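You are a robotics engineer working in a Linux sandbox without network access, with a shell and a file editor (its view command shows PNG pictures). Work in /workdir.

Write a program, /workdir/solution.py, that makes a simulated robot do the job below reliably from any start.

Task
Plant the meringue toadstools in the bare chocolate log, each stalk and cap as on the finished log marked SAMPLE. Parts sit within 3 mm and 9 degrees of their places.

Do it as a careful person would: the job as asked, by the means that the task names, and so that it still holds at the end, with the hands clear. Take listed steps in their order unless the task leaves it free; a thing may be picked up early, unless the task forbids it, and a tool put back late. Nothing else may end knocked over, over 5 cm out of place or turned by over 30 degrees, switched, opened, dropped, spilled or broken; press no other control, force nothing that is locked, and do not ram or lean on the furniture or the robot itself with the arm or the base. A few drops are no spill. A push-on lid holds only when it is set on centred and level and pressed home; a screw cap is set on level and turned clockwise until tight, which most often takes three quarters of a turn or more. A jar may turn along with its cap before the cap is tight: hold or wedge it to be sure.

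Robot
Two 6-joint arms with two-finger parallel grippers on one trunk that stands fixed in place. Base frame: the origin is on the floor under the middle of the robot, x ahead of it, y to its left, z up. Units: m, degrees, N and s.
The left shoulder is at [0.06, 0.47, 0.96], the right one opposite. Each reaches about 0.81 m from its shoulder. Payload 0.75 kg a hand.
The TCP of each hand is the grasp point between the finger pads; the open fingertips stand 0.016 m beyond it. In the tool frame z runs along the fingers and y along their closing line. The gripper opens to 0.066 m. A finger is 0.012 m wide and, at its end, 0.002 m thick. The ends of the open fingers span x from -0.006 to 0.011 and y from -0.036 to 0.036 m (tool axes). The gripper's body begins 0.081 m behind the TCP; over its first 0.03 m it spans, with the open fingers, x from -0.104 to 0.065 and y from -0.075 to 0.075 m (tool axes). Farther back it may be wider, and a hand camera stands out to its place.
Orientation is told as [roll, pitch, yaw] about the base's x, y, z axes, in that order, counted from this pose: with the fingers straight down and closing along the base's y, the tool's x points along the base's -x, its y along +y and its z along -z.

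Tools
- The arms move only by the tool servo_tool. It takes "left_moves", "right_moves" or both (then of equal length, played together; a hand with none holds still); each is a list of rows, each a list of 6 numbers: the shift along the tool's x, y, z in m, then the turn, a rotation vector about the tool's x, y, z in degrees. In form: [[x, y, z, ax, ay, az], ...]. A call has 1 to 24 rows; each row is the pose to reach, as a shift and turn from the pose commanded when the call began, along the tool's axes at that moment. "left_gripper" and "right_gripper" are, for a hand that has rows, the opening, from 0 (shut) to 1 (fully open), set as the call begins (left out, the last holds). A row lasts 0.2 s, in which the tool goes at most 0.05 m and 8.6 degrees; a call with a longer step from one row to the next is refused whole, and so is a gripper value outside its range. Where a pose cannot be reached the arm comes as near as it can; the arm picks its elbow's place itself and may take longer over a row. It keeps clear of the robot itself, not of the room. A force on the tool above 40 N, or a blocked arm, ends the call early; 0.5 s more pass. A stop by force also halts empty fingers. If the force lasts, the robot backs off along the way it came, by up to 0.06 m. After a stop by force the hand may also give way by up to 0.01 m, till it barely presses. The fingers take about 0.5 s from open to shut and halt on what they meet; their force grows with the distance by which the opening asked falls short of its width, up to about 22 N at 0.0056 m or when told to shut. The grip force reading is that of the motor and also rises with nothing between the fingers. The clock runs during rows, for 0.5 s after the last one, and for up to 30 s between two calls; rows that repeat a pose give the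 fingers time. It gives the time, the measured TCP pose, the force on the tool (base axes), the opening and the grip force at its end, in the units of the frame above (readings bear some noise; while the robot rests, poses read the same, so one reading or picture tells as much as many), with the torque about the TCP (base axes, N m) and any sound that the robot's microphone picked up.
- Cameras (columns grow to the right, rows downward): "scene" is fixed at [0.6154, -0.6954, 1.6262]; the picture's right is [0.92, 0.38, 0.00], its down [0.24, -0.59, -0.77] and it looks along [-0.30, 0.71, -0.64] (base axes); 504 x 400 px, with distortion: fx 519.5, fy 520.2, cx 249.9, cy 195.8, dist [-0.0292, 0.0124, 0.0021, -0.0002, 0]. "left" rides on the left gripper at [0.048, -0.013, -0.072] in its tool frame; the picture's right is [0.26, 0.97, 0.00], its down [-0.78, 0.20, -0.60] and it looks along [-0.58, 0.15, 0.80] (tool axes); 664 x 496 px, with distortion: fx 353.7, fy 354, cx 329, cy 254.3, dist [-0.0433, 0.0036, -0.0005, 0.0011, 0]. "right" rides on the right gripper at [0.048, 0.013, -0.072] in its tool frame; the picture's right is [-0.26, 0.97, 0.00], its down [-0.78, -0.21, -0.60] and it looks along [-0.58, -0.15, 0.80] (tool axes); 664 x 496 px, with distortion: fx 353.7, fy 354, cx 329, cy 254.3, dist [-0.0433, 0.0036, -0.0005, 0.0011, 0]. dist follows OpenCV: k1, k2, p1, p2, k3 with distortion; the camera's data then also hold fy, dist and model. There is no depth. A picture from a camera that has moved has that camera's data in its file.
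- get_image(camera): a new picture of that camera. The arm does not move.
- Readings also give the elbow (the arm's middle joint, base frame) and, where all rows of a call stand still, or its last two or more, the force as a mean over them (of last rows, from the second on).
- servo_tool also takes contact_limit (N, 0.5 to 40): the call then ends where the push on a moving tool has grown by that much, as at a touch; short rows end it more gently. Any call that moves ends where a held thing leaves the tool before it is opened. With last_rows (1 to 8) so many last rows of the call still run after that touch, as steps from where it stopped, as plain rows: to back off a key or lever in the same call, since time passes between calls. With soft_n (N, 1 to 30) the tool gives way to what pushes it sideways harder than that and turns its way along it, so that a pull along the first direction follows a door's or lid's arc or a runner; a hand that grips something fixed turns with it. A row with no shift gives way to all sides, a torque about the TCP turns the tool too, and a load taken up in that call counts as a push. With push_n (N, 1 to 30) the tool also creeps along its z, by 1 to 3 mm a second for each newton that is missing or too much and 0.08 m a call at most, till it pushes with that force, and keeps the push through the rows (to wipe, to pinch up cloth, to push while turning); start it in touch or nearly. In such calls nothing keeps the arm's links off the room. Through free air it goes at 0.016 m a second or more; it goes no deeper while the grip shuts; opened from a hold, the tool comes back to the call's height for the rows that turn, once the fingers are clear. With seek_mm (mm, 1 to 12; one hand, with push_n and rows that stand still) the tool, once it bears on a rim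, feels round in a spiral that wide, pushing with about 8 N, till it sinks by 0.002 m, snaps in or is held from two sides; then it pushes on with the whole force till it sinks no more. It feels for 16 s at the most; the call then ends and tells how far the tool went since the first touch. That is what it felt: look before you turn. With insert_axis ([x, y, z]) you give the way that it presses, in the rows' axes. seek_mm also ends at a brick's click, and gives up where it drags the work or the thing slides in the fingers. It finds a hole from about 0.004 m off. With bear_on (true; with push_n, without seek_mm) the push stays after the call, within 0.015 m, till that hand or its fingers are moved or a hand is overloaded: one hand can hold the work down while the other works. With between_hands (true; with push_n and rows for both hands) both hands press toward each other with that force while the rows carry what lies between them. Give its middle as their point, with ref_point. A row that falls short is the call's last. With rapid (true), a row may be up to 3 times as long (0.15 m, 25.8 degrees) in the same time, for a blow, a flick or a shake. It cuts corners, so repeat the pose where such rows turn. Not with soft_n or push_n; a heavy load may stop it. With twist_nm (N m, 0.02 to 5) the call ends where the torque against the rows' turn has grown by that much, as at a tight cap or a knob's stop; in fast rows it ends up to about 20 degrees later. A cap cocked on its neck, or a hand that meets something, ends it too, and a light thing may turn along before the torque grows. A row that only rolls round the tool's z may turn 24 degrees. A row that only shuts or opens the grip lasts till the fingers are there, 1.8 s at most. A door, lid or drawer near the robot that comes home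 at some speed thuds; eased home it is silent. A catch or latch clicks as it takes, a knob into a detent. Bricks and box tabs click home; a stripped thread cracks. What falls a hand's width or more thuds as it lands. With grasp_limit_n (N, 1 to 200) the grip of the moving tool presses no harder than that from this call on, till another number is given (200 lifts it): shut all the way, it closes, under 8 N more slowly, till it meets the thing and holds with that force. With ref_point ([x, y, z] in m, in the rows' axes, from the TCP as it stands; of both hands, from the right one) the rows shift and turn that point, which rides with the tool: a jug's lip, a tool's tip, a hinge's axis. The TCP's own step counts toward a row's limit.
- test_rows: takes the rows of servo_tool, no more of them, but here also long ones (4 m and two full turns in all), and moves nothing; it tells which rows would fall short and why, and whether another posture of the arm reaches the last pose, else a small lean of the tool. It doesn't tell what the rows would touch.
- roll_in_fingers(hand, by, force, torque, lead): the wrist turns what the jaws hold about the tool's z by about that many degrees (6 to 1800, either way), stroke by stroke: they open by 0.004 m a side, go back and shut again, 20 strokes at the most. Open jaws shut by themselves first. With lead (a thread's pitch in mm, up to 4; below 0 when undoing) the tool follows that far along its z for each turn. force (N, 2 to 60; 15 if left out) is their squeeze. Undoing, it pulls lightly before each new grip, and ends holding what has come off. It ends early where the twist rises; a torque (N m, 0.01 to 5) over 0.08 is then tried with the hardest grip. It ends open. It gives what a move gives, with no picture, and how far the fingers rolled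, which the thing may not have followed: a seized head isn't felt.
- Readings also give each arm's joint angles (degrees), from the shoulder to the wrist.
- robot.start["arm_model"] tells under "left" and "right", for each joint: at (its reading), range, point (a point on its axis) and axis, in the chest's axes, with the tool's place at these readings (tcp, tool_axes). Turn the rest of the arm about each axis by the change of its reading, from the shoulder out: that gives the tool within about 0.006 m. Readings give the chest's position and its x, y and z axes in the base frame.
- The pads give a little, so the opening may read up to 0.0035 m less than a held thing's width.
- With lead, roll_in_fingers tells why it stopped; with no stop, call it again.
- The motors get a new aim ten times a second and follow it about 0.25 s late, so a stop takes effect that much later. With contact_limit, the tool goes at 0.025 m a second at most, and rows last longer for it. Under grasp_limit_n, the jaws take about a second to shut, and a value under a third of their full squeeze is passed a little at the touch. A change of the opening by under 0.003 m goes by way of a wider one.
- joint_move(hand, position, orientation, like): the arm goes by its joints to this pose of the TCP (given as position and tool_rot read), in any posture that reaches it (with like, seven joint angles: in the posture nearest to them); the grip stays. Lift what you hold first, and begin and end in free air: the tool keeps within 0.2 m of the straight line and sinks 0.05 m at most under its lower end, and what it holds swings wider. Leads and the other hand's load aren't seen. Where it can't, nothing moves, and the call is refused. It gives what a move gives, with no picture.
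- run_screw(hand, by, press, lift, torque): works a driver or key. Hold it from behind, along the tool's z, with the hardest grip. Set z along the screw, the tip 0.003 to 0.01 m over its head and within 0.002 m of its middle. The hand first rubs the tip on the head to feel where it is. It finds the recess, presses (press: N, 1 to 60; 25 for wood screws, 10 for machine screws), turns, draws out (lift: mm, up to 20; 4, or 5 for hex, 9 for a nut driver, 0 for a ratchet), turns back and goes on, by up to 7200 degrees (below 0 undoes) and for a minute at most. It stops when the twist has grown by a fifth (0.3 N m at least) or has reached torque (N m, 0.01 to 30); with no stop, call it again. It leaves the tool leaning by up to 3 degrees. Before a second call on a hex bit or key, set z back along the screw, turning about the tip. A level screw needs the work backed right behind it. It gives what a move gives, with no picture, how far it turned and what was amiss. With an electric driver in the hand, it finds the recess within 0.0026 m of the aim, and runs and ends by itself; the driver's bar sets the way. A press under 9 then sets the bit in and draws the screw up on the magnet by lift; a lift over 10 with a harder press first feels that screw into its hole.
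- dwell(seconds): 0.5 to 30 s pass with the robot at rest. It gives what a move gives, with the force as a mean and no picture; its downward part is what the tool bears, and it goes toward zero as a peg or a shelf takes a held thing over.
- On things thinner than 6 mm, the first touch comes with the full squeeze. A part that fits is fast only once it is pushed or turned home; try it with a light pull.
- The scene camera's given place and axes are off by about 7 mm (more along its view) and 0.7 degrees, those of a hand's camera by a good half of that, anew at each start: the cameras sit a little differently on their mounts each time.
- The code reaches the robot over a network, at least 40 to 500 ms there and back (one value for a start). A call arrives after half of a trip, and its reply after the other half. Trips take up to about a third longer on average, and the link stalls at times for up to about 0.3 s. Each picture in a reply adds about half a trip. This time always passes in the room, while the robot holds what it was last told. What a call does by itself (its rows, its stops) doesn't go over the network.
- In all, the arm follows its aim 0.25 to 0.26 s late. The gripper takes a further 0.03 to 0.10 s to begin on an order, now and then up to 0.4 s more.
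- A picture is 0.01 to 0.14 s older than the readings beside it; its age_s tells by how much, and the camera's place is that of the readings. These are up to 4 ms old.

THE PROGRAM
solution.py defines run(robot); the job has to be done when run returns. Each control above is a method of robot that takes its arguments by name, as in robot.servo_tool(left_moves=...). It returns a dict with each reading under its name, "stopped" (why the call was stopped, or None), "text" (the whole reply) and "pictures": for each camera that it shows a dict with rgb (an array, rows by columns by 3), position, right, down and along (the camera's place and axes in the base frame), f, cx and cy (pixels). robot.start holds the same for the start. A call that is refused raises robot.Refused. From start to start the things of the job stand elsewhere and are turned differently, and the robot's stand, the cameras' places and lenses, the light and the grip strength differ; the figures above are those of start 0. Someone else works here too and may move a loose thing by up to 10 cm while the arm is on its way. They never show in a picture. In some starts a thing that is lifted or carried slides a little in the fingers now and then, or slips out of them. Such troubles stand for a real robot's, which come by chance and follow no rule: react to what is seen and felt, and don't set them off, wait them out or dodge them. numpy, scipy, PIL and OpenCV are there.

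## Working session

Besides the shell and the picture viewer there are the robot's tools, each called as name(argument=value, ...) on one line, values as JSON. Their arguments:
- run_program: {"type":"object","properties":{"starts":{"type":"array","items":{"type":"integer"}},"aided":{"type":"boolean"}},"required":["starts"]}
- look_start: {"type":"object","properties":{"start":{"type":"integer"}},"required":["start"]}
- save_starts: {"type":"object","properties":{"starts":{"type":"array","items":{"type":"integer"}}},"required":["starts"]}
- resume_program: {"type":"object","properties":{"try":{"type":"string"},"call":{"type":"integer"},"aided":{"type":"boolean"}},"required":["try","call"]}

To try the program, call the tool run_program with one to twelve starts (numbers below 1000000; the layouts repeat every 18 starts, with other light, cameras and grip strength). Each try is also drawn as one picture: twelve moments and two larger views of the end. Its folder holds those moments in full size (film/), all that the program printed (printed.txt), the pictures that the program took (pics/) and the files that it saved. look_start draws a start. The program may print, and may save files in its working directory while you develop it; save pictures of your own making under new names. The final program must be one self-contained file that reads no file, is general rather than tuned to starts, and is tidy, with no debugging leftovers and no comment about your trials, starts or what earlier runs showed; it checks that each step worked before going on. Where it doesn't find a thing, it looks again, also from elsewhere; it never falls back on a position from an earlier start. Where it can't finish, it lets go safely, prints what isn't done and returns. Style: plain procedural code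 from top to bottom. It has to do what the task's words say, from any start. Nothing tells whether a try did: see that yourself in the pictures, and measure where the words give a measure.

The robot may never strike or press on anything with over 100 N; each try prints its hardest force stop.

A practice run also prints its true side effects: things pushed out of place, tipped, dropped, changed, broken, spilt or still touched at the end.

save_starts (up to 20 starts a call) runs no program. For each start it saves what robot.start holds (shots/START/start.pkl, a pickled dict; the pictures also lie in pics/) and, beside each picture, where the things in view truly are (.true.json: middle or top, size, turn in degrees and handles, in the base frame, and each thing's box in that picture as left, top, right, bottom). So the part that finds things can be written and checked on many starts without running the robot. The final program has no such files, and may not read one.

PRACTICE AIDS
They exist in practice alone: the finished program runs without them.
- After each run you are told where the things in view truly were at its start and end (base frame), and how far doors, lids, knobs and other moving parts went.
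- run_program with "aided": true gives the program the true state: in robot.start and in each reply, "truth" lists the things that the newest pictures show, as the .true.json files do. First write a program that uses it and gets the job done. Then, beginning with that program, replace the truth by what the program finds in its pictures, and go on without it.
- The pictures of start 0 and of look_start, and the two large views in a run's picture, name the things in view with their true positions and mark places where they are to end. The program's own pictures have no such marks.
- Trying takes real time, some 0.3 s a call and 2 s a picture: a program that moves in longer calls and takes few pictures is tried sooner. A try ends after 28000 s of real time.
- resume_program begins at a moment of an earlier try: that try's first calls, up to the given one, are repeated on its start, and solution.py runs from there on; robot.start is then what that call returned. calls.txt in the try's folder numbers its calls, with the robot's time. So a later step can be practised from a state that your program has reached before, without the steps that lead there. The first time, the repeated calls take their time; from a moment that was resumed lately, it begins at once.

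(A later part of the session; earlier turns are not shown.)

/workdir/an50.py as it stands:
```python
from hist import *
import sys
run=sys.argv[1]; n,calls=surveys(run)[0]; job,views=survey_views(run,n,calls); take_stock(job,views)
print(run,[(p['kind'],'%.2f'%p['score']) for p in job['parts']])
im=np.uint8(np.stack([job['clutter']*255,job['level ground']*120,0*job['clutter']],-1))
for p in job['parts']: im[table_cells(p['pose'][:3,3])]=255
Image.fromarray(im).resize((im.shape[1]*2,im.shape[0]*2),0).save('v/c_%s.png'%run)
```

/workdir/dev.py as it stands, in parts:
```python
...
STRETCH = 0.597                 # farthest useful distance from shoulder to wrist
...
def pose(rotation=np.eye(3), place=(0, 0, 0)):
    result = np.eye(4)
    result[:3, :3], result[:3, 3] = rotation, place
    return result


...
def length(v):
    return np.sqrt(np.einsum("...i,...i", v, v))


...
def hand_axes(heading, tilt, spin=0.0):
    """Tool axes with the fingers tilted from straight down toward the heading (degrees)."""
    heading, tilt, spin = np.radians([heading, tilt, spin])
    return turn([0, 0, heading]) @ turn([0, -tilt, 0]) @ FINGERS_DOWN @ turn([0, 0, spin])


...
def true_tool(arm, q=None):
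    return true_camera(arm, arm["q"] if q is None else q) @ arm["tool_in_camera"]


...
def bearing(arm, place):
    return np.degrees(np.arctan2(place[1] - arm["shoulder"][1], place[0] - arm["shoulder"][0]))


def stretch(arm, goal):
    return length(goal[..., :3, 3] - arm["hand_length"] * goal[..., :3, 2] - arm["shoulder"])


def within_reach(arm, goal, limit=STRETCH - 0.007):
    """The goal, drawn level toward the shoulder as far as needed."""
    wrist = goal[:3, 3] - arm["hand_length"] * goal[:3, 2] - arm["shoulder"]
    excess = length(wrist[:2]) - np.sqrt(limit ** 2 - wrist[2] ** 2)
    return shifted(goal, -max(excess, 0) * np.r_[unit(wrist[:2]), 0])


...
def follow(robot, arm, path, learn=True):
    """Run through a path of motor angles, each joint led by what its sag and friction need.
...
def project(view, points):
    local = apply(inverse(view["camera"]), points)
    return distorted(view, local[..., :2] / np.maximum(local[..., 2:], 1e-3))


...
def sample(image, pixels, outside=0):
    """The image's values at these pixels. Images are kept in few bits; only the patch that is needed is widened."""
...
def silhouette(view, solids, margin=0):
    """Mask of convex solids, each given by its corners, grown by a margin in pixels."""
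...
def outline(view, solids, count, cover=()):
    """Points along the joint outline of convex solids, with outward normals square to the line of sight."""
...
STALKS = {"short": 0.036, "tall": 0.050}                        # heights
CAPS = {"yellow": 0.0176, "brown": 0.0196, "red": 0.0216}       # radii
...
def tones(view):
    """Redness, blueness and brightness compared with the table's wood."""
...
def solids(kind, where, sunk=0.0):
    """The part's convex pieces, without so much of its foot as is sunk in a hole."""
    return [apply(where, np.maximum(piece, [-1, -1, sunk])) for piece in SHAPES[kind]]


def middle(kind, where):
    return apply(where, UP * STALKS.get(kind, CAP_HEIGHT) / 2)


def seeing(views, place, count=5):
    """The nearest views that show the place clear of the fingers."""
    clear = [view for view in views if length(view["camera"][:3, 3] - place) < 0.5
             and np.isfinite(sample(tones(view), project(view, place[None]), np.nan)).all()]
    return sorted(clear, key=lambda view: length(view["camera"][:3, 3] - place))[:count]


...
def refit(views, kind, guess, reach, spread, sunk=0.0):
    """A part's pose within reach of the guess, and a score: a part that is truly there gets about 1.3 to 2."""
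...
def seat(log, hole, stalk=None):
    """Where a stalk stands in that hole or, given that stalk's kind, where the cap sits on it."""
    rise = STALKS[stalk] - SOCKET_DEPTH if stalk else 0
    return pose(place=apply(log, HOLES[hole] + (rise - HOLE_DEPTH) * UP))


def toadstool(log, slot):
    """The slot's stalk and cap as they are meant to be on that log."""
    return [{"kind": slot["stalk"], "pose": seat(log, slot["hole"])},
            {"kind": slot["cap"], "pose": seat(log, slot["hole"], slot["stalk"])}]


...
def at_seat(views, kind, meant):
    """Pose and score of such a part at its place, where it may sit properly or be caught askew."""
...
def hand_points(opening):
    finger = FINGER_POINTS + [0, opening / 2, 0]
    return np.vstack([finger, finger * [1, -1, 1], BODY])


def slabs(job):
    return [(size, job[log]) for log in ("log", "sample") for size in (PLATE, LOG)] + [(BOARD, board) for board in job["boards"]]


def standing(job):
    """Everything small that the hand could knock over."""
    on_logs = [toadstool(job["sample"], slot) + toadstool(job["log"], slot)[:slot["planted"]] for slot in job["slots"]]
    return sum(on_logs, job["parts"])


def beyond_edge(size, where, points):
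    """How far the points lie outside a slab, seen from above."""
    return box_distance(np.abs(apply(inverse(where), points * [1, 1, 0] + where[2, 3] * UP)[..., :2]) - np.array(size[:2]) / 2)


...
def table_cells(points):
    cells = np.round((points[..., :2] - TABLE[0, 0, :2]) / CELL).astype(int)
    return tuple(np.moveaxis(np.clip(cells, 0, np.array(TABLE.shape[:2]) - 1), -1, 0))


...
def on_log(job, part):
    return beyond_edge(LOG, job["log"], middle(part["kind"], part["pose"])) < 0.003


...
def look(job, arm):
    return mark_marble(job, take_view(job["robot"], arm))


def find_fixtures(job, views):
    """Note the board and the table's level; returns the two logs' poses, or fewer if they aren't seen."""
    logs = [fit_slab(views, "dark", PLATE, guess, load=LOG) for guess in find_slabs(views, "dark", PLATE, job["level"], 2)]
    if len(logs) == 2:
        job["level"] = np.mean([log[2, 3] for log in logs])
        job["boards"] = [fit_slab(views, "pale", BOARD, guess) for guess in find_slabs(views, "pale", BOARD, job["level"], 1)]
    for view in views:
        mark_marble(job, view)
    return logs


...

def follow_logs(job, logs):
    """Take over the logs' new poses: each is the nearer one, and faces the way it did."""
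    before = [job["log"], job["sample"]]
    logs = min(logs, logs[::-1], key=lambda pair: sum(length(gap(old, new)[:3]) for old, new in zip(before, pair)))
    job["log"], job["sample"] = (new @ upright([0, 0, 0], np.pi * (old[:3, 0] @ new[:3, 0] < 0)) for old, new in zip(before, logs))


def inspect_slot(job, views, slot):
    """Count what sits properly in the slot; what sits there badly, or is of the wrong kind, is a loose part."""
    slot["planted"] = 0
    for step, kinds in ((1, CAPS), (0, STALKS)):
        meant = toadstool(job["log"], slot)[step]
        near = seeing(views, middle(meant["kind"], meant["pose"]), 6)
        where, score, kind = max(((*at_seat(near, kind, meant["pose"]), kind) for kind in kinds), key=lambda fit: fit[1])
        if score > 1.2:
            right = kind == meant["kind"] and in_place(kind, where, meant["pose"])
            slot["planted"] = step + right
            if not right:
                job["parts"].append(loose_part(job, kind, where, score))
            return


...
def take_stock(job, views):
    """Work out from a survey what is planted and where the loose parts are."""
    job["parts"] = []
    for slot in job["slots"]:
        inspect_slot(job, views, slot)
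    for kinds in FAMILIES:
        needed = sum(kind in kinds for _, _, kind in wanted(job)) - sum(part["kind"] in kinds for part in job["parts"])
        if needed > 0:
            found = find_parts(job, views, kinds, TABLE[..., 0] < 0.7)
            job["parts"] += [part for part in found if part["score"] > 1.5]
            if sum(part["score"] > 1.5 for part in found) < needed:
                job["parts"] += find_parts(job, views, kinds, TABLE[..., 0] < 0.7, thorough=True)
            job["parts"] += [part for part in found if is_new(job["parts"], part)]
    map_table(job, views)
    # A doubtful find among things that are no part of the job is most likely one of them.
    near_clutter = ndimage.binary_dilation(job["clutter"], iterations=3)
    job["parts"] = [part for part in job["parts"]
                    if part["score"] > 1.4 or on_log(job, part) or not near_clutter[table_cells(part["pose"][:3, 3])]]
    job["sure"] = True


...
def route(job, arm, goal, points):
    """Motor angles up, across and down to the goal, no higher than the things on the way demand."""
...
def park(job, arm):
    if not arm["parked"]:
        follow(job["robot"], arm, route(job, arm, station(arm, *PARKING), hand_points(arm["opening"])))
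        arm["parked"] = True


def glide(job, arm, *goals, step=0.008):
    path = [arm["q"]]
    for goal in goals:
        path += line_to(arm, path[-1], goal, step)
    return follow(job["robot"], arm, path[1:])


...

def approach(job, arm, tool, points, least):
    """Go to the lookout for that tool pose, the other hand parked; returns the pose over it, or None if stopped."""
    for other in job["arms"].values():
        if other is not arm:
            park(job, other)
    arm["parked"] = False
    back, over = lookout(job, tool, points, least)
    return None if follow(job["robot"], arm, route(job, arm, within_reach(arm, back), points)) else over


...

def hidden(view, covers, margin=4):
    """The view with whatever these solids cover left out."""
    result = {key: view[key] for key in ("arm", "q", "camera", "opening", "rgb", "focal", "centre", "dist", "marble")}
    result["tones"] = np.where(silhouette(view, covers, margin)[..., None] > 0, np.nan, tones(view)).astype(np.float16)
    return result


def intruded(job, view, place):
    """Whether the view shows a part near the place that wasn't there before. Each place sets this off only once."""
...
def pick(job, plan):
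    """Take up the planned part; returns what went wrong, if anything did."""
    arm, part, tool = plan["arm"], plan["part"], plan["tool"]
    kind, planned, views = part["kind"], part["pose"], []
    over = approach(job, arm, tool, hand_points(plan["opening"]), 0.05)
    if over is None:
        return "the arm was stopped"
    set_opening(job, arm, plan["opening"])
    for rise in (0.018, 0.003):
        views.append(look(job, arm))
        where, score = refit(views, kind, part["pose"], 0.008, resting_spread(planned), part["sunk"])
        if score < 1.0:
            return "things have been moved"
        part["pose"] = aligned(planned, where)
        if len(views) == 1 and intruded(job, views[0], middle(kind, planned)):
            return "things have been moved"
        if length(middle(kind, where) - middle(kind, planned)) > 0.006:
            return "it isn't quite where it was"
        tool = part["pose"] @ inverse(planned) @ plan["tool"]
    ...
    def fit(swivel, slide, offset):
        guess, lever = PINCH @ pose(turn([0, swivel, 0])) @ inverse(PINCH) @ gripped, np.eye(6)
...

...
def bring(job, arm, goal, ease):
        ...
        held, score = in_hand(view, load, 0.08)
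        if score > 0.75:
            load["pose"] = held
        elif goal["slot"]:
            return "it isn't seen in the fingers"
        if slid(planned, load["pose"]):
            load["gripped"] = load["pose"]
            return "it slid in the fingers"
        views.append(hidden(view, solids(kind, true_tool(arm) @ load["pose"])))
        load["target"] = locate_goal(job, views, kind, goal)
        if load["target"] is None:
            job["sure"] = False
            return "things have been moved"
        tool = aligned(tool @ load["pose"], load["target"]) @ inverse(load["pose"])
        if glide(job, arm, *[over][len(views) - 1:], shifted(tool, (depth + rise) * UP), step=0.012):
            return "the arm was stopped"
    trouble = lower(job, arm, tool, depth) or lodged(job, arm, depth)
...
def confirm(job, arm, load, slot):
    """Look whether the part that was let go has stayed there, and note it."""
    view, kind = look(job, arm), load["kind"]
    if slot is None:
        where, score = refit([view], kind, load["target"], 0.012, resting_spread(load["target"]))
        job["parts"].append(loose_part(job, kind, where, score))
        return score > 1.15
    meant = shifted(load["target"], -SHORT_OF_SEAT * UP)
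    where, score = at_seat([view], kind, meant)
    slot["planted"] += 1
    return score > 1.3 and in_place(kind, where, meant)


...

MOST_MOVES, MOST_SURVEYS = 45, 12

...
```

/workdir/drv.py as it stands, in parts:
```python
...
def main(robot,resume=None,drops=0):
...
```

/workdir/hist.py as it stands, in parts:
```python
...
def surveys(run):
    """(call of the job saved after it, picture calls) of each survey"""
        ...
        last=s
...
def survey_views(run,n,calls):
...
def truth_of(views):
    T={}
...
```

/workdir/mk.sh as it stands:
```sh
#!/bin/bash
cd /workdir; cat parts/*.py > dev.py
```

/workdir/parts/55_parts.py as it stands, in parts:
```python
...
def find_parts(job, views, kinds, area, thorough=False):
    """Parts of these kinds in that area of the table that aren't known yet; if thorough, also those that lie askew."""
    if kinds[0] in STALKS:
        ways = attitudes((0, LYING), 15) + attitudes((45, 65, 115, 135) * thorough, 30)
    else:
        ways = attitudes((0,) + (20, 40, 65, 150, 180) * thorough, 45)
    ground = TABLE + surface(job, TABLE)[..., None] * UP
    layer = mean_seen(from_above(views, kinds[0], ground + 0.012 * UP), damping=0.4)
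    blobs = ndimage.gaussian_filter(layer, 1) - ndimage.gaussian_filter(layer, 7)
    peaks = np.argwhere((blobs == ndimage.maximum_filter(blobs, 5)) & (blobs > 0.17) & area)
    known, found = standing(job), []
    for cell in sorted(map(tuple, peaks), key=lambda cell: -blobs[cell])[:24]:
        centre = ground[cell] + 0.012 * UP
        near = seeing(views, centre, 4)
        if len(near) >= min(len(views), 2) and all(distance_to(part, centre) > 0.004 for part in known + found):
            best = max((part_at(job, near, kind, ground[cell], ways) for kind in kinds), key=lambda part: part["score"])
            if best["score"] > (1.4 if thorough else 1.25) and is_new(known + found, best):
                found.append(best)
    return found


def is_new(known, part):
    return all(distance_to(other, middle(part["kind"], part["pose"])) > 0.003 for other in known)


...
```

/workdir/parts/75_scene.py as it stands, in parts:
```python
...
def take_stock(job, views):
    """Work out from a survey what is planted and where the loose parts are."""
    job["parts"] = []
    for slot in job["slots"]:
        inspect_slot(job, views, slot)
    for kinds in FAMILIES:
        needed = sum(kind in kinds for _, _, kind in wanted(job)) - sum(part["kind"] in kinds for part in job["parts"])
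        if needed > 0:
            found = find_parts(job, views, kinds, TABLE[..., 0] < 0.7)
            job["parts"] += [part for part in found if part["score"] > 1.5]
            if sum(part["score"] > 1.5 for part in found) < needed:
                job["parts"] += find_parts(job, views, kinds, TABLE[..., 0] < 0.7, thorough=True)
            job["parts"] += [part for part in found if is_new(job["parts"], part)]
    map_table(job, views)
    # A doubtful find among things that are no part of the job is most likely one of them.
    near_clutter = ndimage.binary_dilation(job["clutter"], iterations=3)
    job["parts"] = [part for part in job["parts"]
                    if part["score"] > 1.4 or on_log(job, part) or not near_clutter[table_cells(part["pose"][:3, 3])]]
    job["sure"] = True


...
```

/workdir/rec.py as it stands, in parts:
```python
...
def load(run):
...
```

View /workdir/v/a2.png

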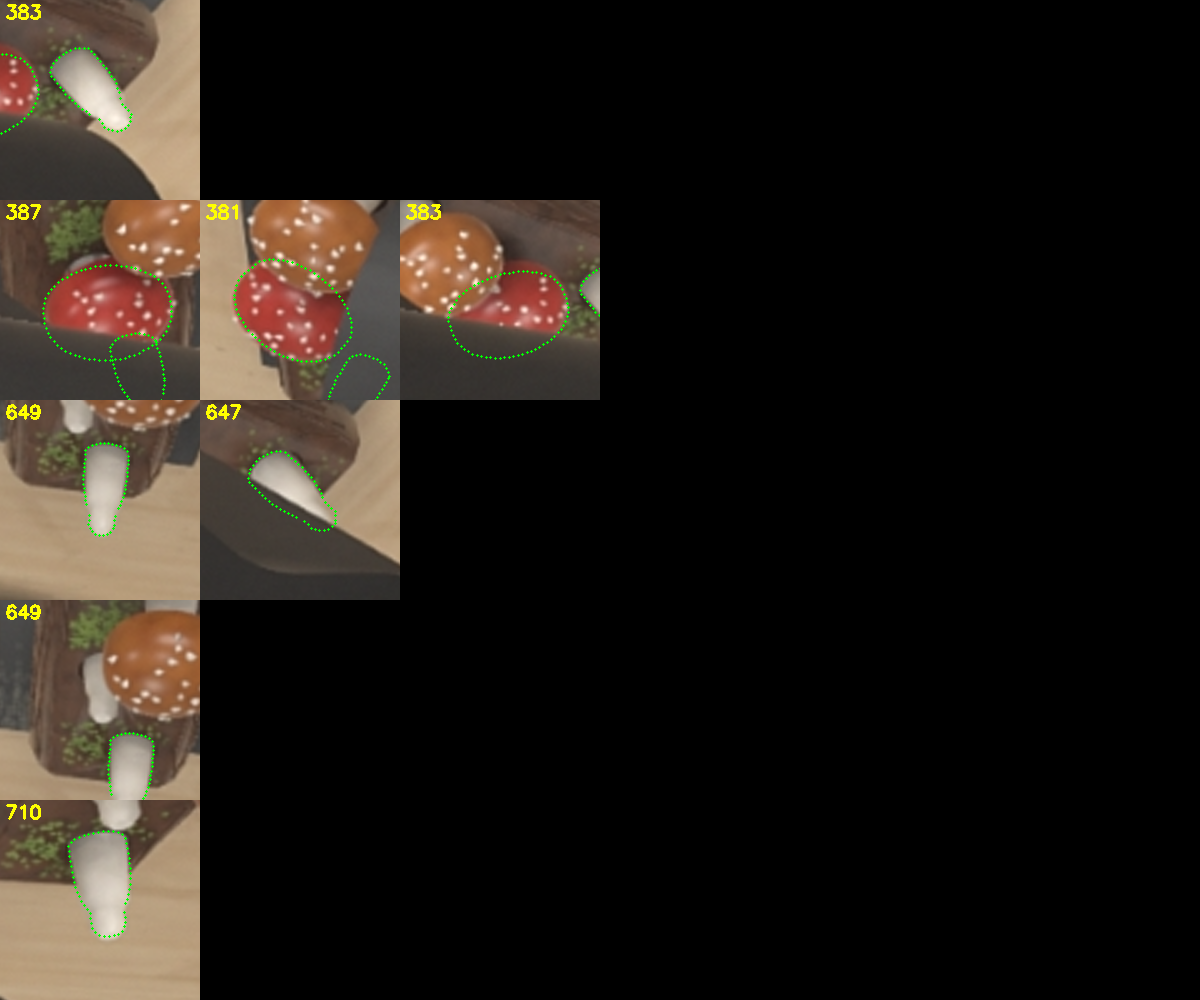

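View /workdir/v/a3.png

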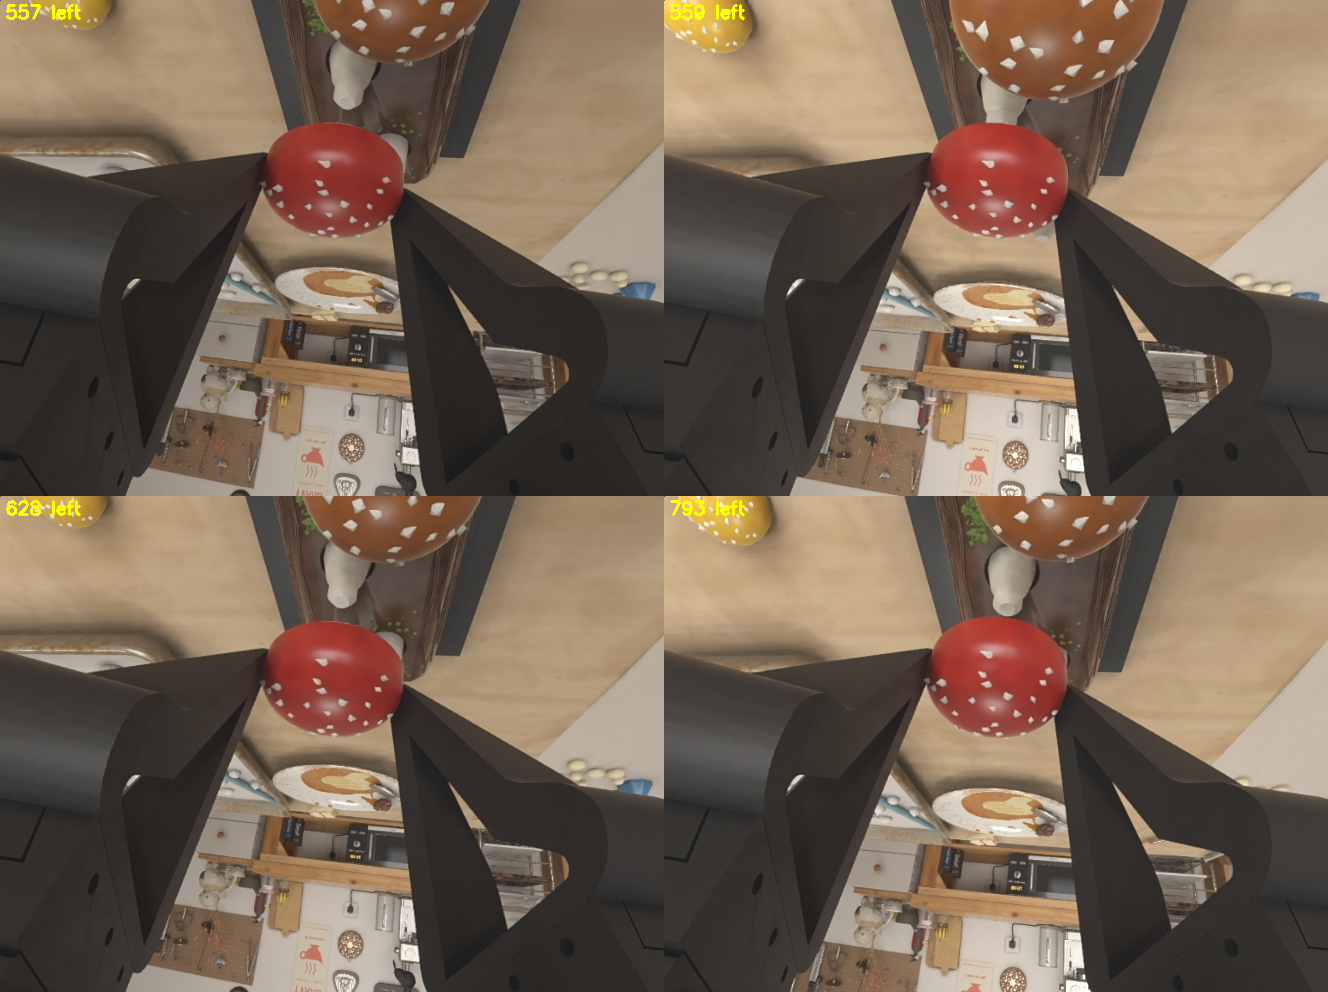

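```bash
cd /workdir; cp dev.py dev022.py; python - <<'E'
def sub(f,a,b):
    s=open(f).read(); assert s.count(a)==1,(f,a,s.count(a)); open(f,'w').write(s.replace(a,b))
H='parts/80_handle.py'; S='parts/75_scene.py'
hid='''def hidden(view, covers, margin=4):
    """The view with whatever these solids cover left out."""
    result = {key: view[key] for key in ("arm", "q", "camera", "opening", "rgb", "focal", "centre", "dist", "marble")}
    result["tones"] = np.where(silhouette(view, covers, margin)[..., None] > 0, np.nan, tones(view)).astype(np.float16)
    return result


'''
sub(H,hid,'')
sub(S,'def find_fixtures(',hid+'''def unobscured(job, view, place):
    """The view without the things that stand in front of that place."""
    eye = view["camera"][:3, 3]
    front = [part for part in standing(job) for spot in [middle(part["kind"], part["pose"])]
             if length((spot - place)[:2]) > 0.025 and length((spot - eye)[:2]) < length((place - eye)[:2])]
    return hidden(view, [piece for part in front for piece in solids(part["kind"], part["pose"])])


def find_fixtures(''')
sub(S,'''def inspect_slot(job, views, slot):
    """Count what sits properly in the slot; what sits there badly, or is of the wrong kind, is a loose part."""
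    slot["planted"] = 0
    for step, kinds in ((1, CAPS), (0, STALKS)):
        meant = toadstool(job["log"], slot)[step]
        near = seeing(views, middle(meant["kind"], meant["pose"]), 6)
        where, score, kind = max(((*at_seat(near, kind, meant["pose"]), kind) for kind in kinds), key=lambda fit: fit[1])
''','''def slot_views(job, views, slot):
    place = seat(job["log"], slot["hole"], slot["stalk"])[:3, 3]
    return [unobscured(job, view, place) for view in seeing(views, place, 6)]


def exposure(view, part):
    """The share of the part's outline that the view shows."""
    points = outline(view, solids(part["kind"], part["pose"]), 30)[0]
    return np.isfinite(sample(tones(view), project(view, points), np.nan)).mean()


def close_views(job, views, slot):
    """Two more pictures of the slot, from either side and as steeply as the nearer arm can, if the views show it badly."""
    top = toadstool(job["log"], slot)[slot["planted"] > 1]
    if sum(exposure(view, top) for view in slot_views(job, views, slot)) > 3:
        return []
    place, more = middle(top["kind"], top["pose"]), []
    arm = min(job["arms"].values(), key=lambda arm: length(arm["shoulder"] - place))
    take_turn(job, arm)
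    for side in (-35, 35):
        axes = [hand_axes(bearing(arm, place) + side, tilt) for tilt in range(0, 41, 5)]
        tools = [pose(way, place - 0.15 * way[:, 2]) for way in axes]
        tool = next((tool for tool in tools if stretch(arm, tool) < STRETCH - 0.01), within_reach(arm, tools[-1]))
        follow(job["robot"], arm, route(job, arm, tool, hand_points(arm["opening"])))
        more.append(look(job, arm))
    return more


def inspect_slot(job, views, slot):
    """Count what sits properly in the slot; what sits there badly, or is of the wrong kind, is a loose part."""
    near, slot["planted"] = slot_views(job, views, slot), 0
    for step, kinds in ((1, CAPS), (0, STALKS)):
        meant = toadstool(job["log"], slot)[step]
        where, score, kind = max(((*at_seat(near, kind, meant["pose"]), kind) for kind in kinds),
                                 key=lambda fit: fit[1] + 0.15 * (fit[2] == meant["kind"]))
''')
sub(S,'''    for slot in job["slots"]:
        inspect_slot(job, views, slot)
''','''    for slot in sorted(job["slots"], key=lambda slot: seat(job["log"], slot["hole"])[0, 3]):
        inspect_slot(job, views, slot)
''')
sub(S,'''        follow_logs(job, logs)
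    take_stock(job, views)
''','''        follow_logs(job, logs)
    for slot in job["slots"]:
        views += close_views(job, views, slot)
    take_stock(job, views)
''')
sub(H,'''def approach(job, arm, tool, points, least):
    """Go to the lookout for that tool pose, the other hand parked; returns the pose over it, or None if stopped."""
    for other in job["arms"].values():
        if other is not arm:
            park(job, other)
    arm["parked"] = False
''','''def approach(job, arm, tool, points, least):
    """Go to the lookout for that tool pose; returns the pose over it, or None if stopped."""
    take_turn(job, arm)
''')
sub(H,'''def glide(job''','''def take_turn(job, arm):
    """Only one hand is out at a time."""
    for other in job["arms"].values():
        if other is not arm:
            park(job, other)
    arm["parked"] = False


def glide(job''')
sub(H,'''        views.append(look(job, arm))
        where, score = refit(views''','''        views.append(unobscured(job, look(job, arm), middle(kind, planned)))
        where, score = refit(views''')
sub(H,'''        views.append(hidden(view, solids(kind, true_tool(arm) @ load["pose"])))''','''        views.append(hidden(unobscured(job, view, goal["pose"][:3, 3]), solids(kind, true_tool(arm) @ load["pose"])))''')
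sub(H,'''    view, kind = look(job, arm), load["kind"]
''','''    view, kind = unobscured(job, look(job, arm), load["target"][:3, 3]), load["kind"]
''')
sub('parts/90_main.py','= 45, 12','= 50, 16')
E
./mk.sh; cat > an52.py <<'E'
"""inspect_slot on later surveys vs what truth says"""
from hist import *
import sys
for run in sys.argv[1:]:
    for n,calls in surveys(run)[1:]:
        job,views=survey_views(run,n,calls); T=truth_of(views); was=[s['planted'] for s in job['slots']]; job['parts']=[]
        true=[]
        for s in job['slots']:
            true.append(max([0]+[k+1 for k,p in enumerate(toadstool(job['log'],s)) if any(t[0]==p['kind'] and length(t[1]-middle(p['kind'],p['pose']))<.012 for t in T)])); s['planted']=true[-1]
        ex=[sum(exposure(v,toadstool(job['log'],s)[s['planted']>1]) for v in slot_views(job,views,s)) for s in job['slots']]
        for s in sorted(job['slots'],key=lambda s:seat(job['log'],s['hole'])[0,3]): inspect_slot(job,views,s)
        now=[s['planted'] for s in job['slots']]
        print(run,n,'true',true,'' if was==true else 'was %s'%was,'' if now==true else 'NOW %s'%now,np.array(ex),flush=True)
E
(python an52.py 022_start27 022_start21 021_start16 021_start17 021_start18> v/o1.txt & python an52.py 022_start24 022_start25 022_start29 022_start30 021_start23 > v/o2.txt; wait); cat v/o1.txt v/o2.txt
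```

```text
022_start27 298 true [1, 2, 2, 2, 2]   [1.3 2.3 3.6 2.7 3. ]
022_start27 357 true [1, 2, 2, 2, 2]   [1.8 2.2 3.  2.7 2.7]
022_start27 419 true [1, 2, 2, 2, 2] was [0, 1, 2, 2, 2]  [1.  0.9 2.3 3.1 3.7]
022_start27 517 true [0, 1, 2, 2, 2]   [0.8 1.  2.2 3.5 4.6]
022_start27 613 true [1, 1, 2, 2, 2]   [3.7 2.6 5.  3.7 3.2]
022_start27 683 true [1, 1, 2, 2, 2] was [0, 0, 2, 2, 2]  [0.8 0.5 3.5 3.6 5.7]
022_start27 733 true [1, 1, 2, 2, 2] was [0, 1, 2, 2, 2]  [0.7 1.  2.3 3.3 4.7]
022_start27 781 true [1, 1, 2, 2, 2]   [3.1 2.8 4.  3.7 3.2]
022_start27 873 true [2, 2, 2, 2, 2]   [1.5 0.7 3.  3.2 5.2]
022_start21 236 true [1, 1, 1, 1, 1]   [4.  3.7 4.8 4.1 4. ]
022_start21 371 true [2, 2, 1, 2, 1]   [2.3 2.7 5.6 5.8 6. ]
022_start21 430 true [2, 2, 1, 2, 1]   [4.6 5.1 5.9 3.8 3. ]
022_start21 532 true [2, 2, 2, 2, 2]   [5.1 4.6 4.8 3.2 5.3]
021_start16 339 true [2, 2, 0, 2, 2]   [3.5 5.5 4.6 5.8 5.3]
021_start16 382 true [2, 2, 0, 2, 2]   [6.  6.  5.  2.9 2.4]
021_start16 424 true [2, 2, 0, 2, 2]   [3.1 3.7 5.4 5.3 5.5]
021_start16 517 true [2, 2, 2, 2, 2]   [4.  5.4 5.8 5.3 5.2]
021_start17 359 true [2, 2, 2, 2, 2]   [5.9 3.3 5.6 4.4 4.2]
021_start18 372 true [2, 2, 2, 2, 2]   [6.  5.6 4.8 4.7 5.6]
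022_start24 124 true [0, 0, 0, 1, 0]   [6.  5.  5.8 4.8 5.3]
022_start24 252 true [0, 1, 1, 1, 1]   [5.7 5.8 4.8 4.7 4.2]
022_start24 386 true [1, 1, 1, 2, 1]   [4.4 5.9 4.7 5.4 4.3]
022_start24 532 true [2, 2, 2, 2, 2]   [6.  5.2 5.4 4.8 5.1]
022_start25 229 true [1, 1, 1, 1, 1]   [3.3 5.4 4.  3.6 3.6]
022_start25 287 true [1, 1, 1, 1, 1]   [5.1 5.5 5.8 6.  3.6]
022_start25 431 true [1, 2, 1, 2, 2]   [5.  4.9 4.6 5.1 4.6]
022_start25 531 true [2, 2, 2, 2, 2]   [5.3 5.8 6.  5.8 4.8]
022_start29 153 true [0, 1, 0, 1, 0]   [6.  6.  4.4 3.  2. ]
022_start29 228 true [1, 1, 0, 1, 0]   [4.7 5.5 4.4 6.  5.9]
022_start29 402 true [2, 2, 1, 2, 1]   [4.4 4.8 4.5 5.6 4.1]
022_start29 519 true [2, 2, 2, 2, 2]   [6.  5.  4.9 4.4 3.5]
022_start30 104 true [0, 0, 0, 1, 0] was [0, 0, 0, 0, 0] NOW [0, 0, 0, 0, 0] [5.  5.8 5.  5.7 6. ]
022_start30 199 true [0, 0, 0, 0, 0]   [6.  6.  4.8 6.  5.5]
022_start30 330 true [0, 1, 0, 1, 1]   [3.  5.6 6.  6.  5.3]
022_start30 539 true [2, 2, 2, 2, 2]   [6.  4.4 4.5 4.7 5.5]
021_start23 353 true [2, 2, 2, 2, 2]   [5.5 5.2 5.2 6.  5.9]
```

```bash
cd /workdir; for s in 30 29 24; do echo == $s; grep -E "PLAN.*(spot|lean [1-9][0-9]+ ->)|PRINT|no plan|stock|DROP|part .*lean [1-9]" runs/022_start$s/debug.txt | cut -c1-140 | tail -n +4; done; grep -h -E "part .*lean [1-9]|DROP" runs/022_start2[15]/debug.txt | cut -c1-120
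```

```text
== 30
[57 t=177] DROP short at [ 539.4 -149.6 1013.6]
[59 t=185] PRINT short stalk: it slipped out of the fingers
[105 t=301] stock (46s)
[105 t=301]    part short [ 546.3 -149.3  949.9] lean 18 score 1.63 float 0.0
[105 t=301] PLAN short at [ 546.3 -149.3  949.9] lean 18 -> spot [424.  -56.  902.1] lean 0 by right cost 6.4 ease 0 tilt 21 open 32 (1s)
[126 t=383] PRINT short stalk: it slid in the fingers
[153 t=450] DROP short at [ 531.3 -148.2 1010.2]
[155 t=458] PRINT short stalk: it slipped out of the fingers
[200 t=573] stock (87s)
[200 t=573] PLAN short at [ 531.7 -147.7  957.1] lean 0 -> spot [ 324.  -204.   911.2] lean 0 by right cost 6.0 ease 0 tilt 20 open 32 (0s)
[285 t=821] DROP tall at [ 535.4 -196.7 1015. ]
[287 t=829] PRINT tall stalk: it slipped out of the fingers
[331 t=944] stock (88s)
[494 t=1356] no plan (0s)
[540 t=1474] stock (9s)
[540 t=1474] no plan (0s)
[540 t=1474] PRINT all five toadstools are planted as on the sample
== 29
[46 t=113]    part tall [ 629.9 -599.5  923.9] lean 44 score 1.48 float 3.9
[46 t=113]    part red [272.2  78.5 910.7] lean 13 score 1.86 float -0.6
[106 t=285] DROP tall at [ 463.8 -141.3 1005.5]
[108 t=292] PRINT tall stalk: it slipped out of the fingers
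[154 t=406] stock (46s)
[154 t=406]    part tall [ 435.2 -129.3  910.8] lean 83 score 1.82 float 0.7
[154 t=406]    part red [272.8  77.9 909.5] lean 14 score 1.86 float -2.7
[183 t=512] DROP tall at [346.5  92.9 982. ]
[185 t=520] PRINT tall stalk: it slipped out of the fingers
[229 t=633] stock (39s)
[229 t=633]    part tall [ 435.2 -128.8  909.9] lean 88 score 1.70 float -1.3
[229 t=633]    part red [272.6  78.4 910.3] lean 13 score 1.77 float -1.8
[250 t=716] PLAN tall at [ 435.2 -128.8  909.9] lean 88 -> hole 4 by right cost 6.5 ease 0 tilt 38 open 32 (0s)
[346 t=954] PLAN red at [272.6  78.4 910.3] lean 13 -> hole 4 by right cost 3.8 ease 0 tilt 45 open 57 (0s)
[357 t=988] DROP red at [526.5 -11.1 987.1]
[359 t=995] PRINT red cap: it slipped out of the fingers
[403 t=1108] stock (15s)
[403 t=1108]    part red [530.7  -8.8 907.5] lean 9 score 1.91 float -2.9
[424 t=1186] PLAN red at [530.7  -8.8 907.5] lean 9 -> spot [320.   -4.  906.4] lean 0 by left cost 9.3 ease 0 tilt 39 open 57 (2s)
[474 t=1319] no plan (0s)
[520 t=1434] stock (8s)
[520 t=1434] no plan (0s)
[520 t=1434] PRINT all five toadstools are planted as on the sample
== 24
[77 t=226] DROP short at [ 276.1 -129.   972.1]
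[79 t=234] PRINT short stalk: it slipped out of the fingers
[125 t=353] stock (43s)
[207 t=594] DROP tall at [ 469.3    2.3 1016.3]
[209 t=602] PRINT tall stalk: it slipped out of the fingers
[253 t=717] stock (21s)
[253 t=717] PLAN tall at [470.2   3.4 963.2] lean 0 -> spot [320.  332.  903.1] lean 0 by left cost 5.3 ease 0 tilt 30 open 32 (0s)
[341 t=960] DROP red at [ 529.9  -72.6 1016.9]
[343 t=968] PRINT red cap: it slipped out of the fingers
[387 t=1082] stock (19s)
[487 t=1345] no plan (0s)
[533 t=1462] stock (10s)
[533 t=1462] no plan (0s)
[533 t=1462] PRINT all five toadstools are planted as on the sample
[189 t=430] DROP red at [443.2 155.4 993.3]
[324 t=743] DROP brown at [ 416.5  103.  1021. ]
[384 t=897] DROP brown at [424.6 101.4 996.7]
[47 t=98]    part yellow [259.3  19.  915.3] lean 15 score 1.88 float -0.3
[182 t=416] DROP yellow at [295.5  20.4 996.7]
[241 t=573] DROP red at [ 470.  -157.6 1016.5]
[387 t=914] DROP yellow at [ 359.6 -180.3 1031.3]
```

```bash
cd /workdir; python - <<'E'
def sub(f,a,b):
    s=open(f).read(); assert s.count(a)==1,(f,a,s.count(a)); open(f,'w').write(s.replace(a,b))
sub('parts/75_scene.py','''    # A doubtful find among things that are no part of the job is most likely one of them.
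    near_clutter = ndimage.binary_dilation(job["clutter"], iterations=3)
    job["parts"] = [part for part in job["parts"]
                    if part["score"] > 1.4 or on_log(job, part) or not near_clutter[table_cells(part["pose"][:3, 3])]]
''','')
P='parts/55_parts.py'
sub(P,'''            if best["score"] > (1.4 if thorough else 1.25) and is_new(known + found, best):
''','''            least = 1.62 if remote(job, centre) else 1.4 if thorough else 1.25
            if best["score"] > least and is_new(known + found, best):
''')
sub(P,'''def is_new(''','''def remote(job, place):
    """Far from the board and the bare log, a doubtful find is more likely some other thing."""
    return all(beyond_edge(size, where, place) > 0.25 for size, where in slabs(job) if where is not job["sample"])


def is_new(''')
E
./mk.sh; python an50.py 022_start29 & python an50.py 018_start4; wait; cat > solution.py <<'E'
import sys; sys.path.insert(0,'/workdir')
import drv
def run(robot):
    drv.main(robot)
E
```

```text
018_start4 [('tall', '1.67'), ('tall', '1.70'), ('tall', '1.55'), ('short', '1.85'), ('short', '1.84'), ('yellow', '1.87'), ('yellow', '1.81'), ('brown', '1.54'), ('red', '1.87'), ('red', '1.87')]
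022_start29 [('short', '1.76'), ('tall', '1.67'), ('short', '1.56'), ('tall', '1.64'), ('tall', '1.48'), ('yellow', '1.85'), ('yellow', '1.86'), ('brown', '1.65'), ('red', '1.85'), ('red', '1.88')]
```

run_program(starts=[22,26,28,31,32,45], aided=true)

```text
start 22: the program ran to its end; ended at 937 s after 398 calls; force stops 0; side effects: none; picture: runs/023_start22/film.png
truly, at the start (base frame, m): bare chocolate log middle [0.558, -0.094, 0.918], turned -61.0 degrees; tall toadstool stalk middle [0.347, 0.211, 0.925], turned 113.0 degrees; red toadstool cap middle [0.354, -0.02, 0.917], turned -180.0 degrees; short toadstool stalk middle [0.432, -0.02, 0.909], turned -94.0 degrees; yellow toadstool cap middle [0.374, -0.211, 0.917], turned 103.0 degrees; tall toadstool stalk middle [0.302, 0.228, 0.925], turned 83.0 degrees; brown toadstool cap middle [0.346, -0.147, 0.917], turned -9.0 degrees; short toadstool stalk middle [0.431, 0.039, 0.909], turned 90.0 degrees; red toadstool cap middle [0.396, 0.135, 0.917], turned 107.0 degrees; tall toadstool stalk middle [0.35, -0.31, 0.925], turned -70.0 degrees; yellow toadstool cap middle [0.264, -0.124, 0.913], turned -81.0 degrees; marble meringue board middle [0.342, -0.044, 0.904], turned -90.0 degrees; finished toadstool log middle [0.5, 0.29, 0.941], turned -90.0 degrees
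truly, at the end (base frame, m): bare chocolate log middle [0.558, -0.094, 0.918], turned -61.0 degrees; tall toadstool stalk middle [0.611, -0.174, 0.947], turned 105.0 degrees; red toadstool cap middle [0.574, -0.14, 0.959], turned 151.0 degrees; short toadstool stalk middle [0.574, -0.14, 0.94], turned -106.0 degrees; yellow toadstool cap middle [0.528, -0.055, 0.959], turned 84.0 degrees; tall toadstool stalk middle [0.519, -0.005, 0.947], turned 52.0 degrees; brown toadstool cap middle [0.565, -0.091, 0.973], turned 12.0 degrees; short toadstool stalk middle [0.528, -0.055, 0.94], turned 4.0 degrees; red toadstool cap middle [0.519, -0.005, 0.973], turned 106.0 degrees; tall toadstool stalk middle [0.565, -0.091, 0.947], turned -90.0 degrees; yellow toadstool cap middle [0.612, -0.174, 0.973], turned -156.0 degrees; brown food colour cap middle [0.595, -0.613, 0.965], turned -90.0 degrees; finished toadstool log middle [0.5, 0.29, 0.941], turned -90.0 degrees; brown food colour bottle middle [0.595, -0.613, 0.932], turned -90.0 degrees
calibration: 91% of 6087 sightings fit, views off the model by 0.2 mm
sample: yellow on tall, red on short, brown on tall, yellow on short, red on tall
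all five toadstools are planted as on the sample
[399 t=937] END real 1650s cpu 311s

start 26: the program ran to its end; ended at 967 s after 398 calls; force stops 0; side effects: none; picture: runs/023_start26/film.png
truly, at the start (base frame, m): bare chocolate log middle [0.608, 0.132, 0.918], turned 84.0 degrees; tall toadstool stalk middle [0.428, -0.022, 0.908], turned 73.0 degrees; red toadstool cap middle [0.339, 0.108, 0.917], turned -21.0 degrees; short toadstool stalk middle [0.503, 0.014, 0.918], turned 156.0 degrees; yellow toadstool cap middle [0.251, 0.07, 0.909], turned 6.0 degrees; tall toadstool stalk middle [0.439, 0.049, 0.925], turned -166.0 degrees; brown toadstool cap middle [0.397, 0.367, 0.909], turned -10.0 degrees; short toadstool stalk middle [0.307, -0.119, 0.909], turned 179.0 degrees; red toadstool cap middle [0.262, 0.162, 0.915], turned -130.0 degrees; tall toadstool stalk middle [0.448, -0.118, 0.925], turned -151.0 degrees; yellow toadstool cap middle [0.313, -0.034, 0.917], turned -119.0 degrees; marble meringue board middle [0.335, 0.09, 0.904], turned -90.0 degrees; finished toadstool log middle [0.5, 0.44, 0.941], turned -90.0 degrees; brown food colour cap middle [0.596, -0.463, 0.965], turned -90.0 degrees; brown food colour bottle middle [0.596, -0.463, 0.932], turned -90.0 degrees; squirrel lid middle [0.688, -0.344, 1.018], turned -90.0 degrees
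truly, at the end (base frame, m): bare chocolate log middle [0.608, 0.132, 0.918], turned 84.0 degrees; tall toadstool stalk middle [0.599, 0.133, 0.947], turned 154.0 degrees; red toadstool cap middle [0.62, 0.179, 0.959], turned 11.0 degrees; short toadstool stalk middle [0.62, 0.179, 0.94], turned 176.0 degrees; yellow toadstool cap middle [0.61, 0.083, 0.959], turned -4.0 degrees; tall toadstool stalk middle [0.611, 0.228, 0.947], turned -124.0 degrees; brown toadstool cap middle [0.6, 0.133, 0.973], turned -57.0 degrees; short toadstool stalk middle [0.61, 0.083, 0.94], turned -85.0 degrees; red toadstool cap middle [0.588, 0.038, 0.973], turned -1.0 degrees; tall toadstool stalk middle [0.589, 0.037, 0.947], turned -141.0 degrees; yellow toadstool cap middle [0.61, 0.228, 0.973], turned -78.0 degrees; finished toadstool log middle [0.5, 0.44, 0.941], turned -90.0 degrees; brown food colour cap middle [0.596, -0.463, 0.965], turned -90.0 degrees; brown food colour bottle middle [0.596, -0.463, 0.932], turned -90.0 degrees
calibration: 96% of 5219 sightings fit, views off the model by 0.3 mm
sample: yellow on tall, red on short, brown on tall, yellow on short, red on tall
short stalk: it slid in the fingers
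all five toadstools are planted as on the sample
[399 t=966] END real 1505s cpu 192s

start 28: the program ran to its end; ended at 804 s after 340 calls; force stops 0; side effects: none; picture: runs/023_start28/film.png
truly, at the start (base frame, m): bare chocolate log middle [0.534, -0.074, 0.918], turned -90.0 degrees; tall toadstool stalk middle [0.292, -0.339, 0.925], turned 129.0 degrees; red toadstool cap middle [0.294, 0.174, 0.909], turned -18.0 degrees; short toadstool stalk middle [0.398, 0.015, 0.926], turned 43.0 degrees; yellow toadstool cap middle [0.389, -0.08, 0.917], turned -21.0 degrees; tall toadstool stalk middle [0.311, -0.002, 0.933], turned 149.0 degrees; brown toadstool cap middle [0.373, 0.152, 0.909], turned 110.0 degrees; short toadstool stalk middle [0.485, -0.337, 0.918], turned 78.0 degrees; red toadstool cap middle [0.356, -0.263, 0.917], turned 164.0 degrees; tall toadstool stalk middle [0.243, 0.025, 0.908], turned 82.0 degrees; yellow toadstool cap middle [0.386, -0.177, 0.917], turned -43.0 degrees; marble meringue board middle [0.331, -0.123, 0.904], turned -93.0 degrees; finished toadstool log middle [0.5, 0.24, 0.941], turned -90.0 degrees
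truly, at the end (base frame, m): bare chocolate log middle [0.534, -0.074, 0.918], turned -90.0 degrees; tall toadstool stalk middle [0.542, -0.17, 0.947], turned 130.0 degrees; red toadstool cap middle [0.542, 0.021, 0.973], turned -39.0 degrees; short toadstool stalk middle [0.525, -0.026, 0.94], turned 24.0 degrees; yellow toadstool cap middle [0.525, -0.026, 0.959], turned -21.0 degrees; tall toadstool stalk middle [0.542, -0.074, 0.947], turned 129.0 degrees; brown toadstool cap middle [0.542, -0.074, 0.973], turned 107.0 degrees; short toadstool stalk middle [0.526, -0.123, 0.94], turned 97.0 degrees; red toadstool cap middle [0.526, -0.123, 0.959], turned 143.0 degrees; tall toadstool stalk middle [0.542, 0.022, 0.947], turned -55.0 degrees; yellow toadstool cap middle [0.542, -0.17, 0.973], turned -51.0 degrees; brown food colour cap middle [0.596, -0.663, 0.965], turned -90.0 degrees; brown food colour bottle middle [0.596, -0.663, 0.932], turned -90.0 degrees; finished toadstool log middle [0.5, 0.24, 0.941], turned -90.0 degrees; squirrel lid middle [0.688, -0.544, 1.018], turned -90.0 degrees
calibration: 93% of 4939 sightings fit, views off the model by 0.3 mm
sample: yellow on tall, red on short, brown on tall, yellow on short, red on tall
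brown cap: it slid in the fingers
all five toadstools are planted as on the sample
[341 t=804] END real 1329s cpu 169s

start 31: the program ran to its end; ended at 988 s after 406 calls; force stops 0; side effects: none; picture: runs/023_start31/film.png
truly, at the start (base frame, m): bare chocolate log middle [0.536, 0.026, 0.918], turned -97.0 degrees; tall toadstool stalk middle [0.307, 0.156, 0.933], turned 116.0 degrees; red toadstool cap middle [0.391, 0.123, 0.917], turned 169.0 degrees; short toadstool stalk middle [0.285, 0.287, 0.918], turned -146.0 degrees; yellow toadstool cap middle [0.514, -0.211, 0.909], turned -178.0 degrees; tall toadstool stalk middle [0.437, -0.168, 0.908], turned 98.0 degrees; brown toadstool cap middle [0.281, 0.038, 0.917], turned -157.0 degrees; short toadstool stalk middle [0.454, -0.225, 0.918], turned -15.0 degrees; red toadstool cap middle [0.364, 0.236, 0.909], turned -27.0 degrees; tall toadstool stalk middle [0.362, -0.267, 0.925], turned 102.0 degrees; yellow toadstool cap middle [0.295, 0.109, 0.917], turned -5.0 degrees; marble meringue board middle [0.335, -0.01, 0.904], turned -90.0 degrees; finished toadstool log middle [0.5, 0.34, 0.941], turned -90.0 degrees
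truly, at the end (base frame, m): bare chocolate log middle [0.536, 0.026, 0.918], turned -97.0 degrees; tall toadstool stalk middle [0.556, 0.12, 0.947], turned 137.0 degrees; red toadstool cap middle [0.523, -0.021, 0.959], turned 120.0 degrees; short toadstool stalk middle [0.534, 0.074, 0.94], turned -139.0 degrees; yellow toadstool cap middle [0.532, -0.07, 0.973], turned 179.0 degrees; tall toadstool stalk middle [0.544, 0.025, 0.947], turned 154.0 degrees; brown toadstool cap middle [0.543, 0.025, 0.973], turned -177.0 degrees; short toadstool stalk middle [0.522, -0.021, 0.94], turned -34.0 degrees; red toadstool cap middle [0.556, 0.12, 0.973], turned -44.0 degrees; tall toadstool stalk middle [0.532, -0.07, 0.947], turned 93.0 degrees; yellow toadstool cap middle [0.534, 0.074, 0.959], turned 5.0 degrees; brown food colour cap middle [0.596, -0.563, 0.965], turned -90.0 degrees; finished toadstool log middle [0.5, 0.34, 0.941], turned -90.0 degrees; brown food colour bottle middle [0.596, -0.563, 0.932], turned -90.0 degrees
calibration: 89% of 5879 sightings fit, views off the model by 0.4 mm
sample: yellow on tall, red on short, brown on tall, yellow on short, red on tall
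short stalk: it slid in the fingers
yellow cap: things have been moved
all five toadstools are planted as on the sample
[407 t=988] END real 1616s cpu 251s

start 32: the program ran to its end; ended at 839 s after 346 calls; force stops 0; side effects: none; picture: runs/023_start32/film.png
truly, at the start (base frame, m): bare chocolate log middle [0.581, 0.089, 0.918], turned -90.0 degrees; tall toadstool stalk middle [0.374, -0.008, 0.933], turned -8.0 degrees; red toadstool cap middle [0.334, 0.046, 0.917], turned 73.0 degrees; short toadstool stalk middle [0.41, 0.278, 0.908], turned 179.0 degrees; yellow toadstool cap middle [0.315, -0.032, 0.914], turned -82.0 degrees; tall toadstool stalk middle [0.407, 0.097, 0.933], turned 138.0 degrees; brown toadstool cap middle [0.401, 0.177, 0.917], turned 73.0 degrees; short toadstool stalk middle [0.487, 0.055, 0.918], turned -24.0 degrees; red toadstool cap middle [0.444, 0.423, 0.909], turned -174.0 degrees; tall toadstool stalk middle [0.331, 0.229, 0.933], turned -169.0 degrees; yellow toadstool cap middle [0.521, -0.176, 0.909], turned 177.0 degrees; marble meringue board middle [0.382, 0.058, 0.904], turned -87.0 degrees; finished toadstool log middle [0.55, 0.44, 0.941], turned -90.0 degrees
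truly, at the end (base frame, m): bare chocolate log middle [0.581, 0.089, 0.918], turned -90.0 degrees; tall toadstool stalk middle [0.588, -0.007, 0.947], turned -58.0 degrees; red toadstool cap middle [0.572, 0.041, 0.959], turned 73.0 degrees; short toadstool stalk middle [0.572, 0.041, 0.94], turned 104.0 degrees; yellow toadstool cap middle [0.572, 0.138, 0.959], turned 8.0 degrees; tall toadstool stalk middle [0.588, 0.09, 0.947], turned 127.0 degrees; brown toadstool cap middle [0.588, 0.09, 0.973], turned 42.0 degrees; short toadstool stalk middle [0.572, 0.138, 0.94], turned 6.0 degrees; red toadstool cap middle [0.588, 0.186, 0.973], turned 146.0 degrees; tall toadstool stalk middle [0.588, 0.186, 0.947], turned -159.0 degrees; yellow toadstool cap middle [0.589, -0.006, 0.973], turned 107.0 degrees; finished toadstool log middle [0.55, 0.44, 0.941], turned -90.0 degrees; brown food colour cap middle [0.646, -0.463, 0.965], turned -90.0 degrees
calibration: 90% of 6159 sightings fit, views off the model by 0.3 mm
sample: yellow on tall, red on short, brown on tall, yellow on short, red on tall
all five toadstools are planted as on the sample
[347 t=838] END real 1348s cpu 162s

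start 45: the program ran to its end; ended at 1049 s after 416 calls; force stops 0; side effects: none; picture: runs/023_start45/film.png
truly, at the start (base frame, m): bare chocolate log middle [0.573, 0.298, 0.918], turned -1.0 degrees; tall toadstool stalk middle [0.317, 0.021, 0.933], turned 82.0 degrees; red toadstool cap middle [0.388, -0.005, 0.914], turned -36.0 degrees; short toadstool stalk middle [0.295, 0.11, 0.926], turned 178.0 degrees; yellow toadstool cap middle [0.384, 0.172, 0.917], turned 72.0 degrees; tall toadstool stalk middle [0.246, 0.141, 0.925], turned -77.0 degrees; brown toadstool cap middle [0.312, 0.182, 0.917], turned -55.0 degrees; short toadstool stalk middle [0.332, 0.079, 0.926], turned 149.0 degrees; red toadstool cap middle [0.479, 0.003, 0.909], turned -55.0 degrees; tall toadstool stalk middle [0.368, 0.425, 0.925], turned -130.0 degrees; yellow toadstool cap middle [0.354, -0.089, 0.909], turned -26.0 degrees; marble meringue board middle [0.335, 0.19, 0.904], turned -90.0 degrees; brown food colour cap middle [0.596, -0.363, 0.965], turned -90.0 degrees; finished toadstool log middle [0.5, 0.54, 0.941], turned -90.0 degrees; brown food colour bottle middle [0.596, -0.363, 0.932], turned -90.0 degrees
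truly, at the end (base frame, m): bare chocolate log middle [0.573, 0.298, 0.918], turned -1.0 degrees; tall toadstool stalk middle [0.67, 0.304, 0.947], turned 112.0 degrees; red toadstool cap middle [0.478, 0.307, 0.973], turned 2.0 degrees; yellow toadstool cap middle [0.525, 0.291, 0.959], turned 92.0 degrees; tall toadstool stalk middle [0.573, 0.305, 0.947], turned 13.0 degrees; brown toadstool cap middle [0.573, 0.305, 0.973], turned -24.0 degrees; red toadstool cap middle [0.621, 0.289, 0.959], turned -25.0 degrees; tall toadstool stalk middle [0.478, 0.307, 0.947], turned -140.0 degrees; yellow toadstool cap middle [0.67, 0.304, 0.973], turned 24.0 degrees; finished toadstool log middle [0.5, 0.54, 0.941], turned -90.0 degrees; brown food colour cap middle [0.596, -0.363, 0.965], turned -90.0 degrees; marble meringue board middle [0.335, 0.19, 0.904], turned -90.0 degrees; brown food colour bottle middle [0.596, -0.363, 0.932], turned -90.0 degrees
calibration: 97% of 4605 sightings fit, views off the model by 0.3 mm
sample: yellow on tall, red on short, brown on tall, yellow on short, red on tall
tall stalk: things have been moved
all five toadstools are planted as on the sample
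[417 t=1049] END real 1763s cpu 317s
```

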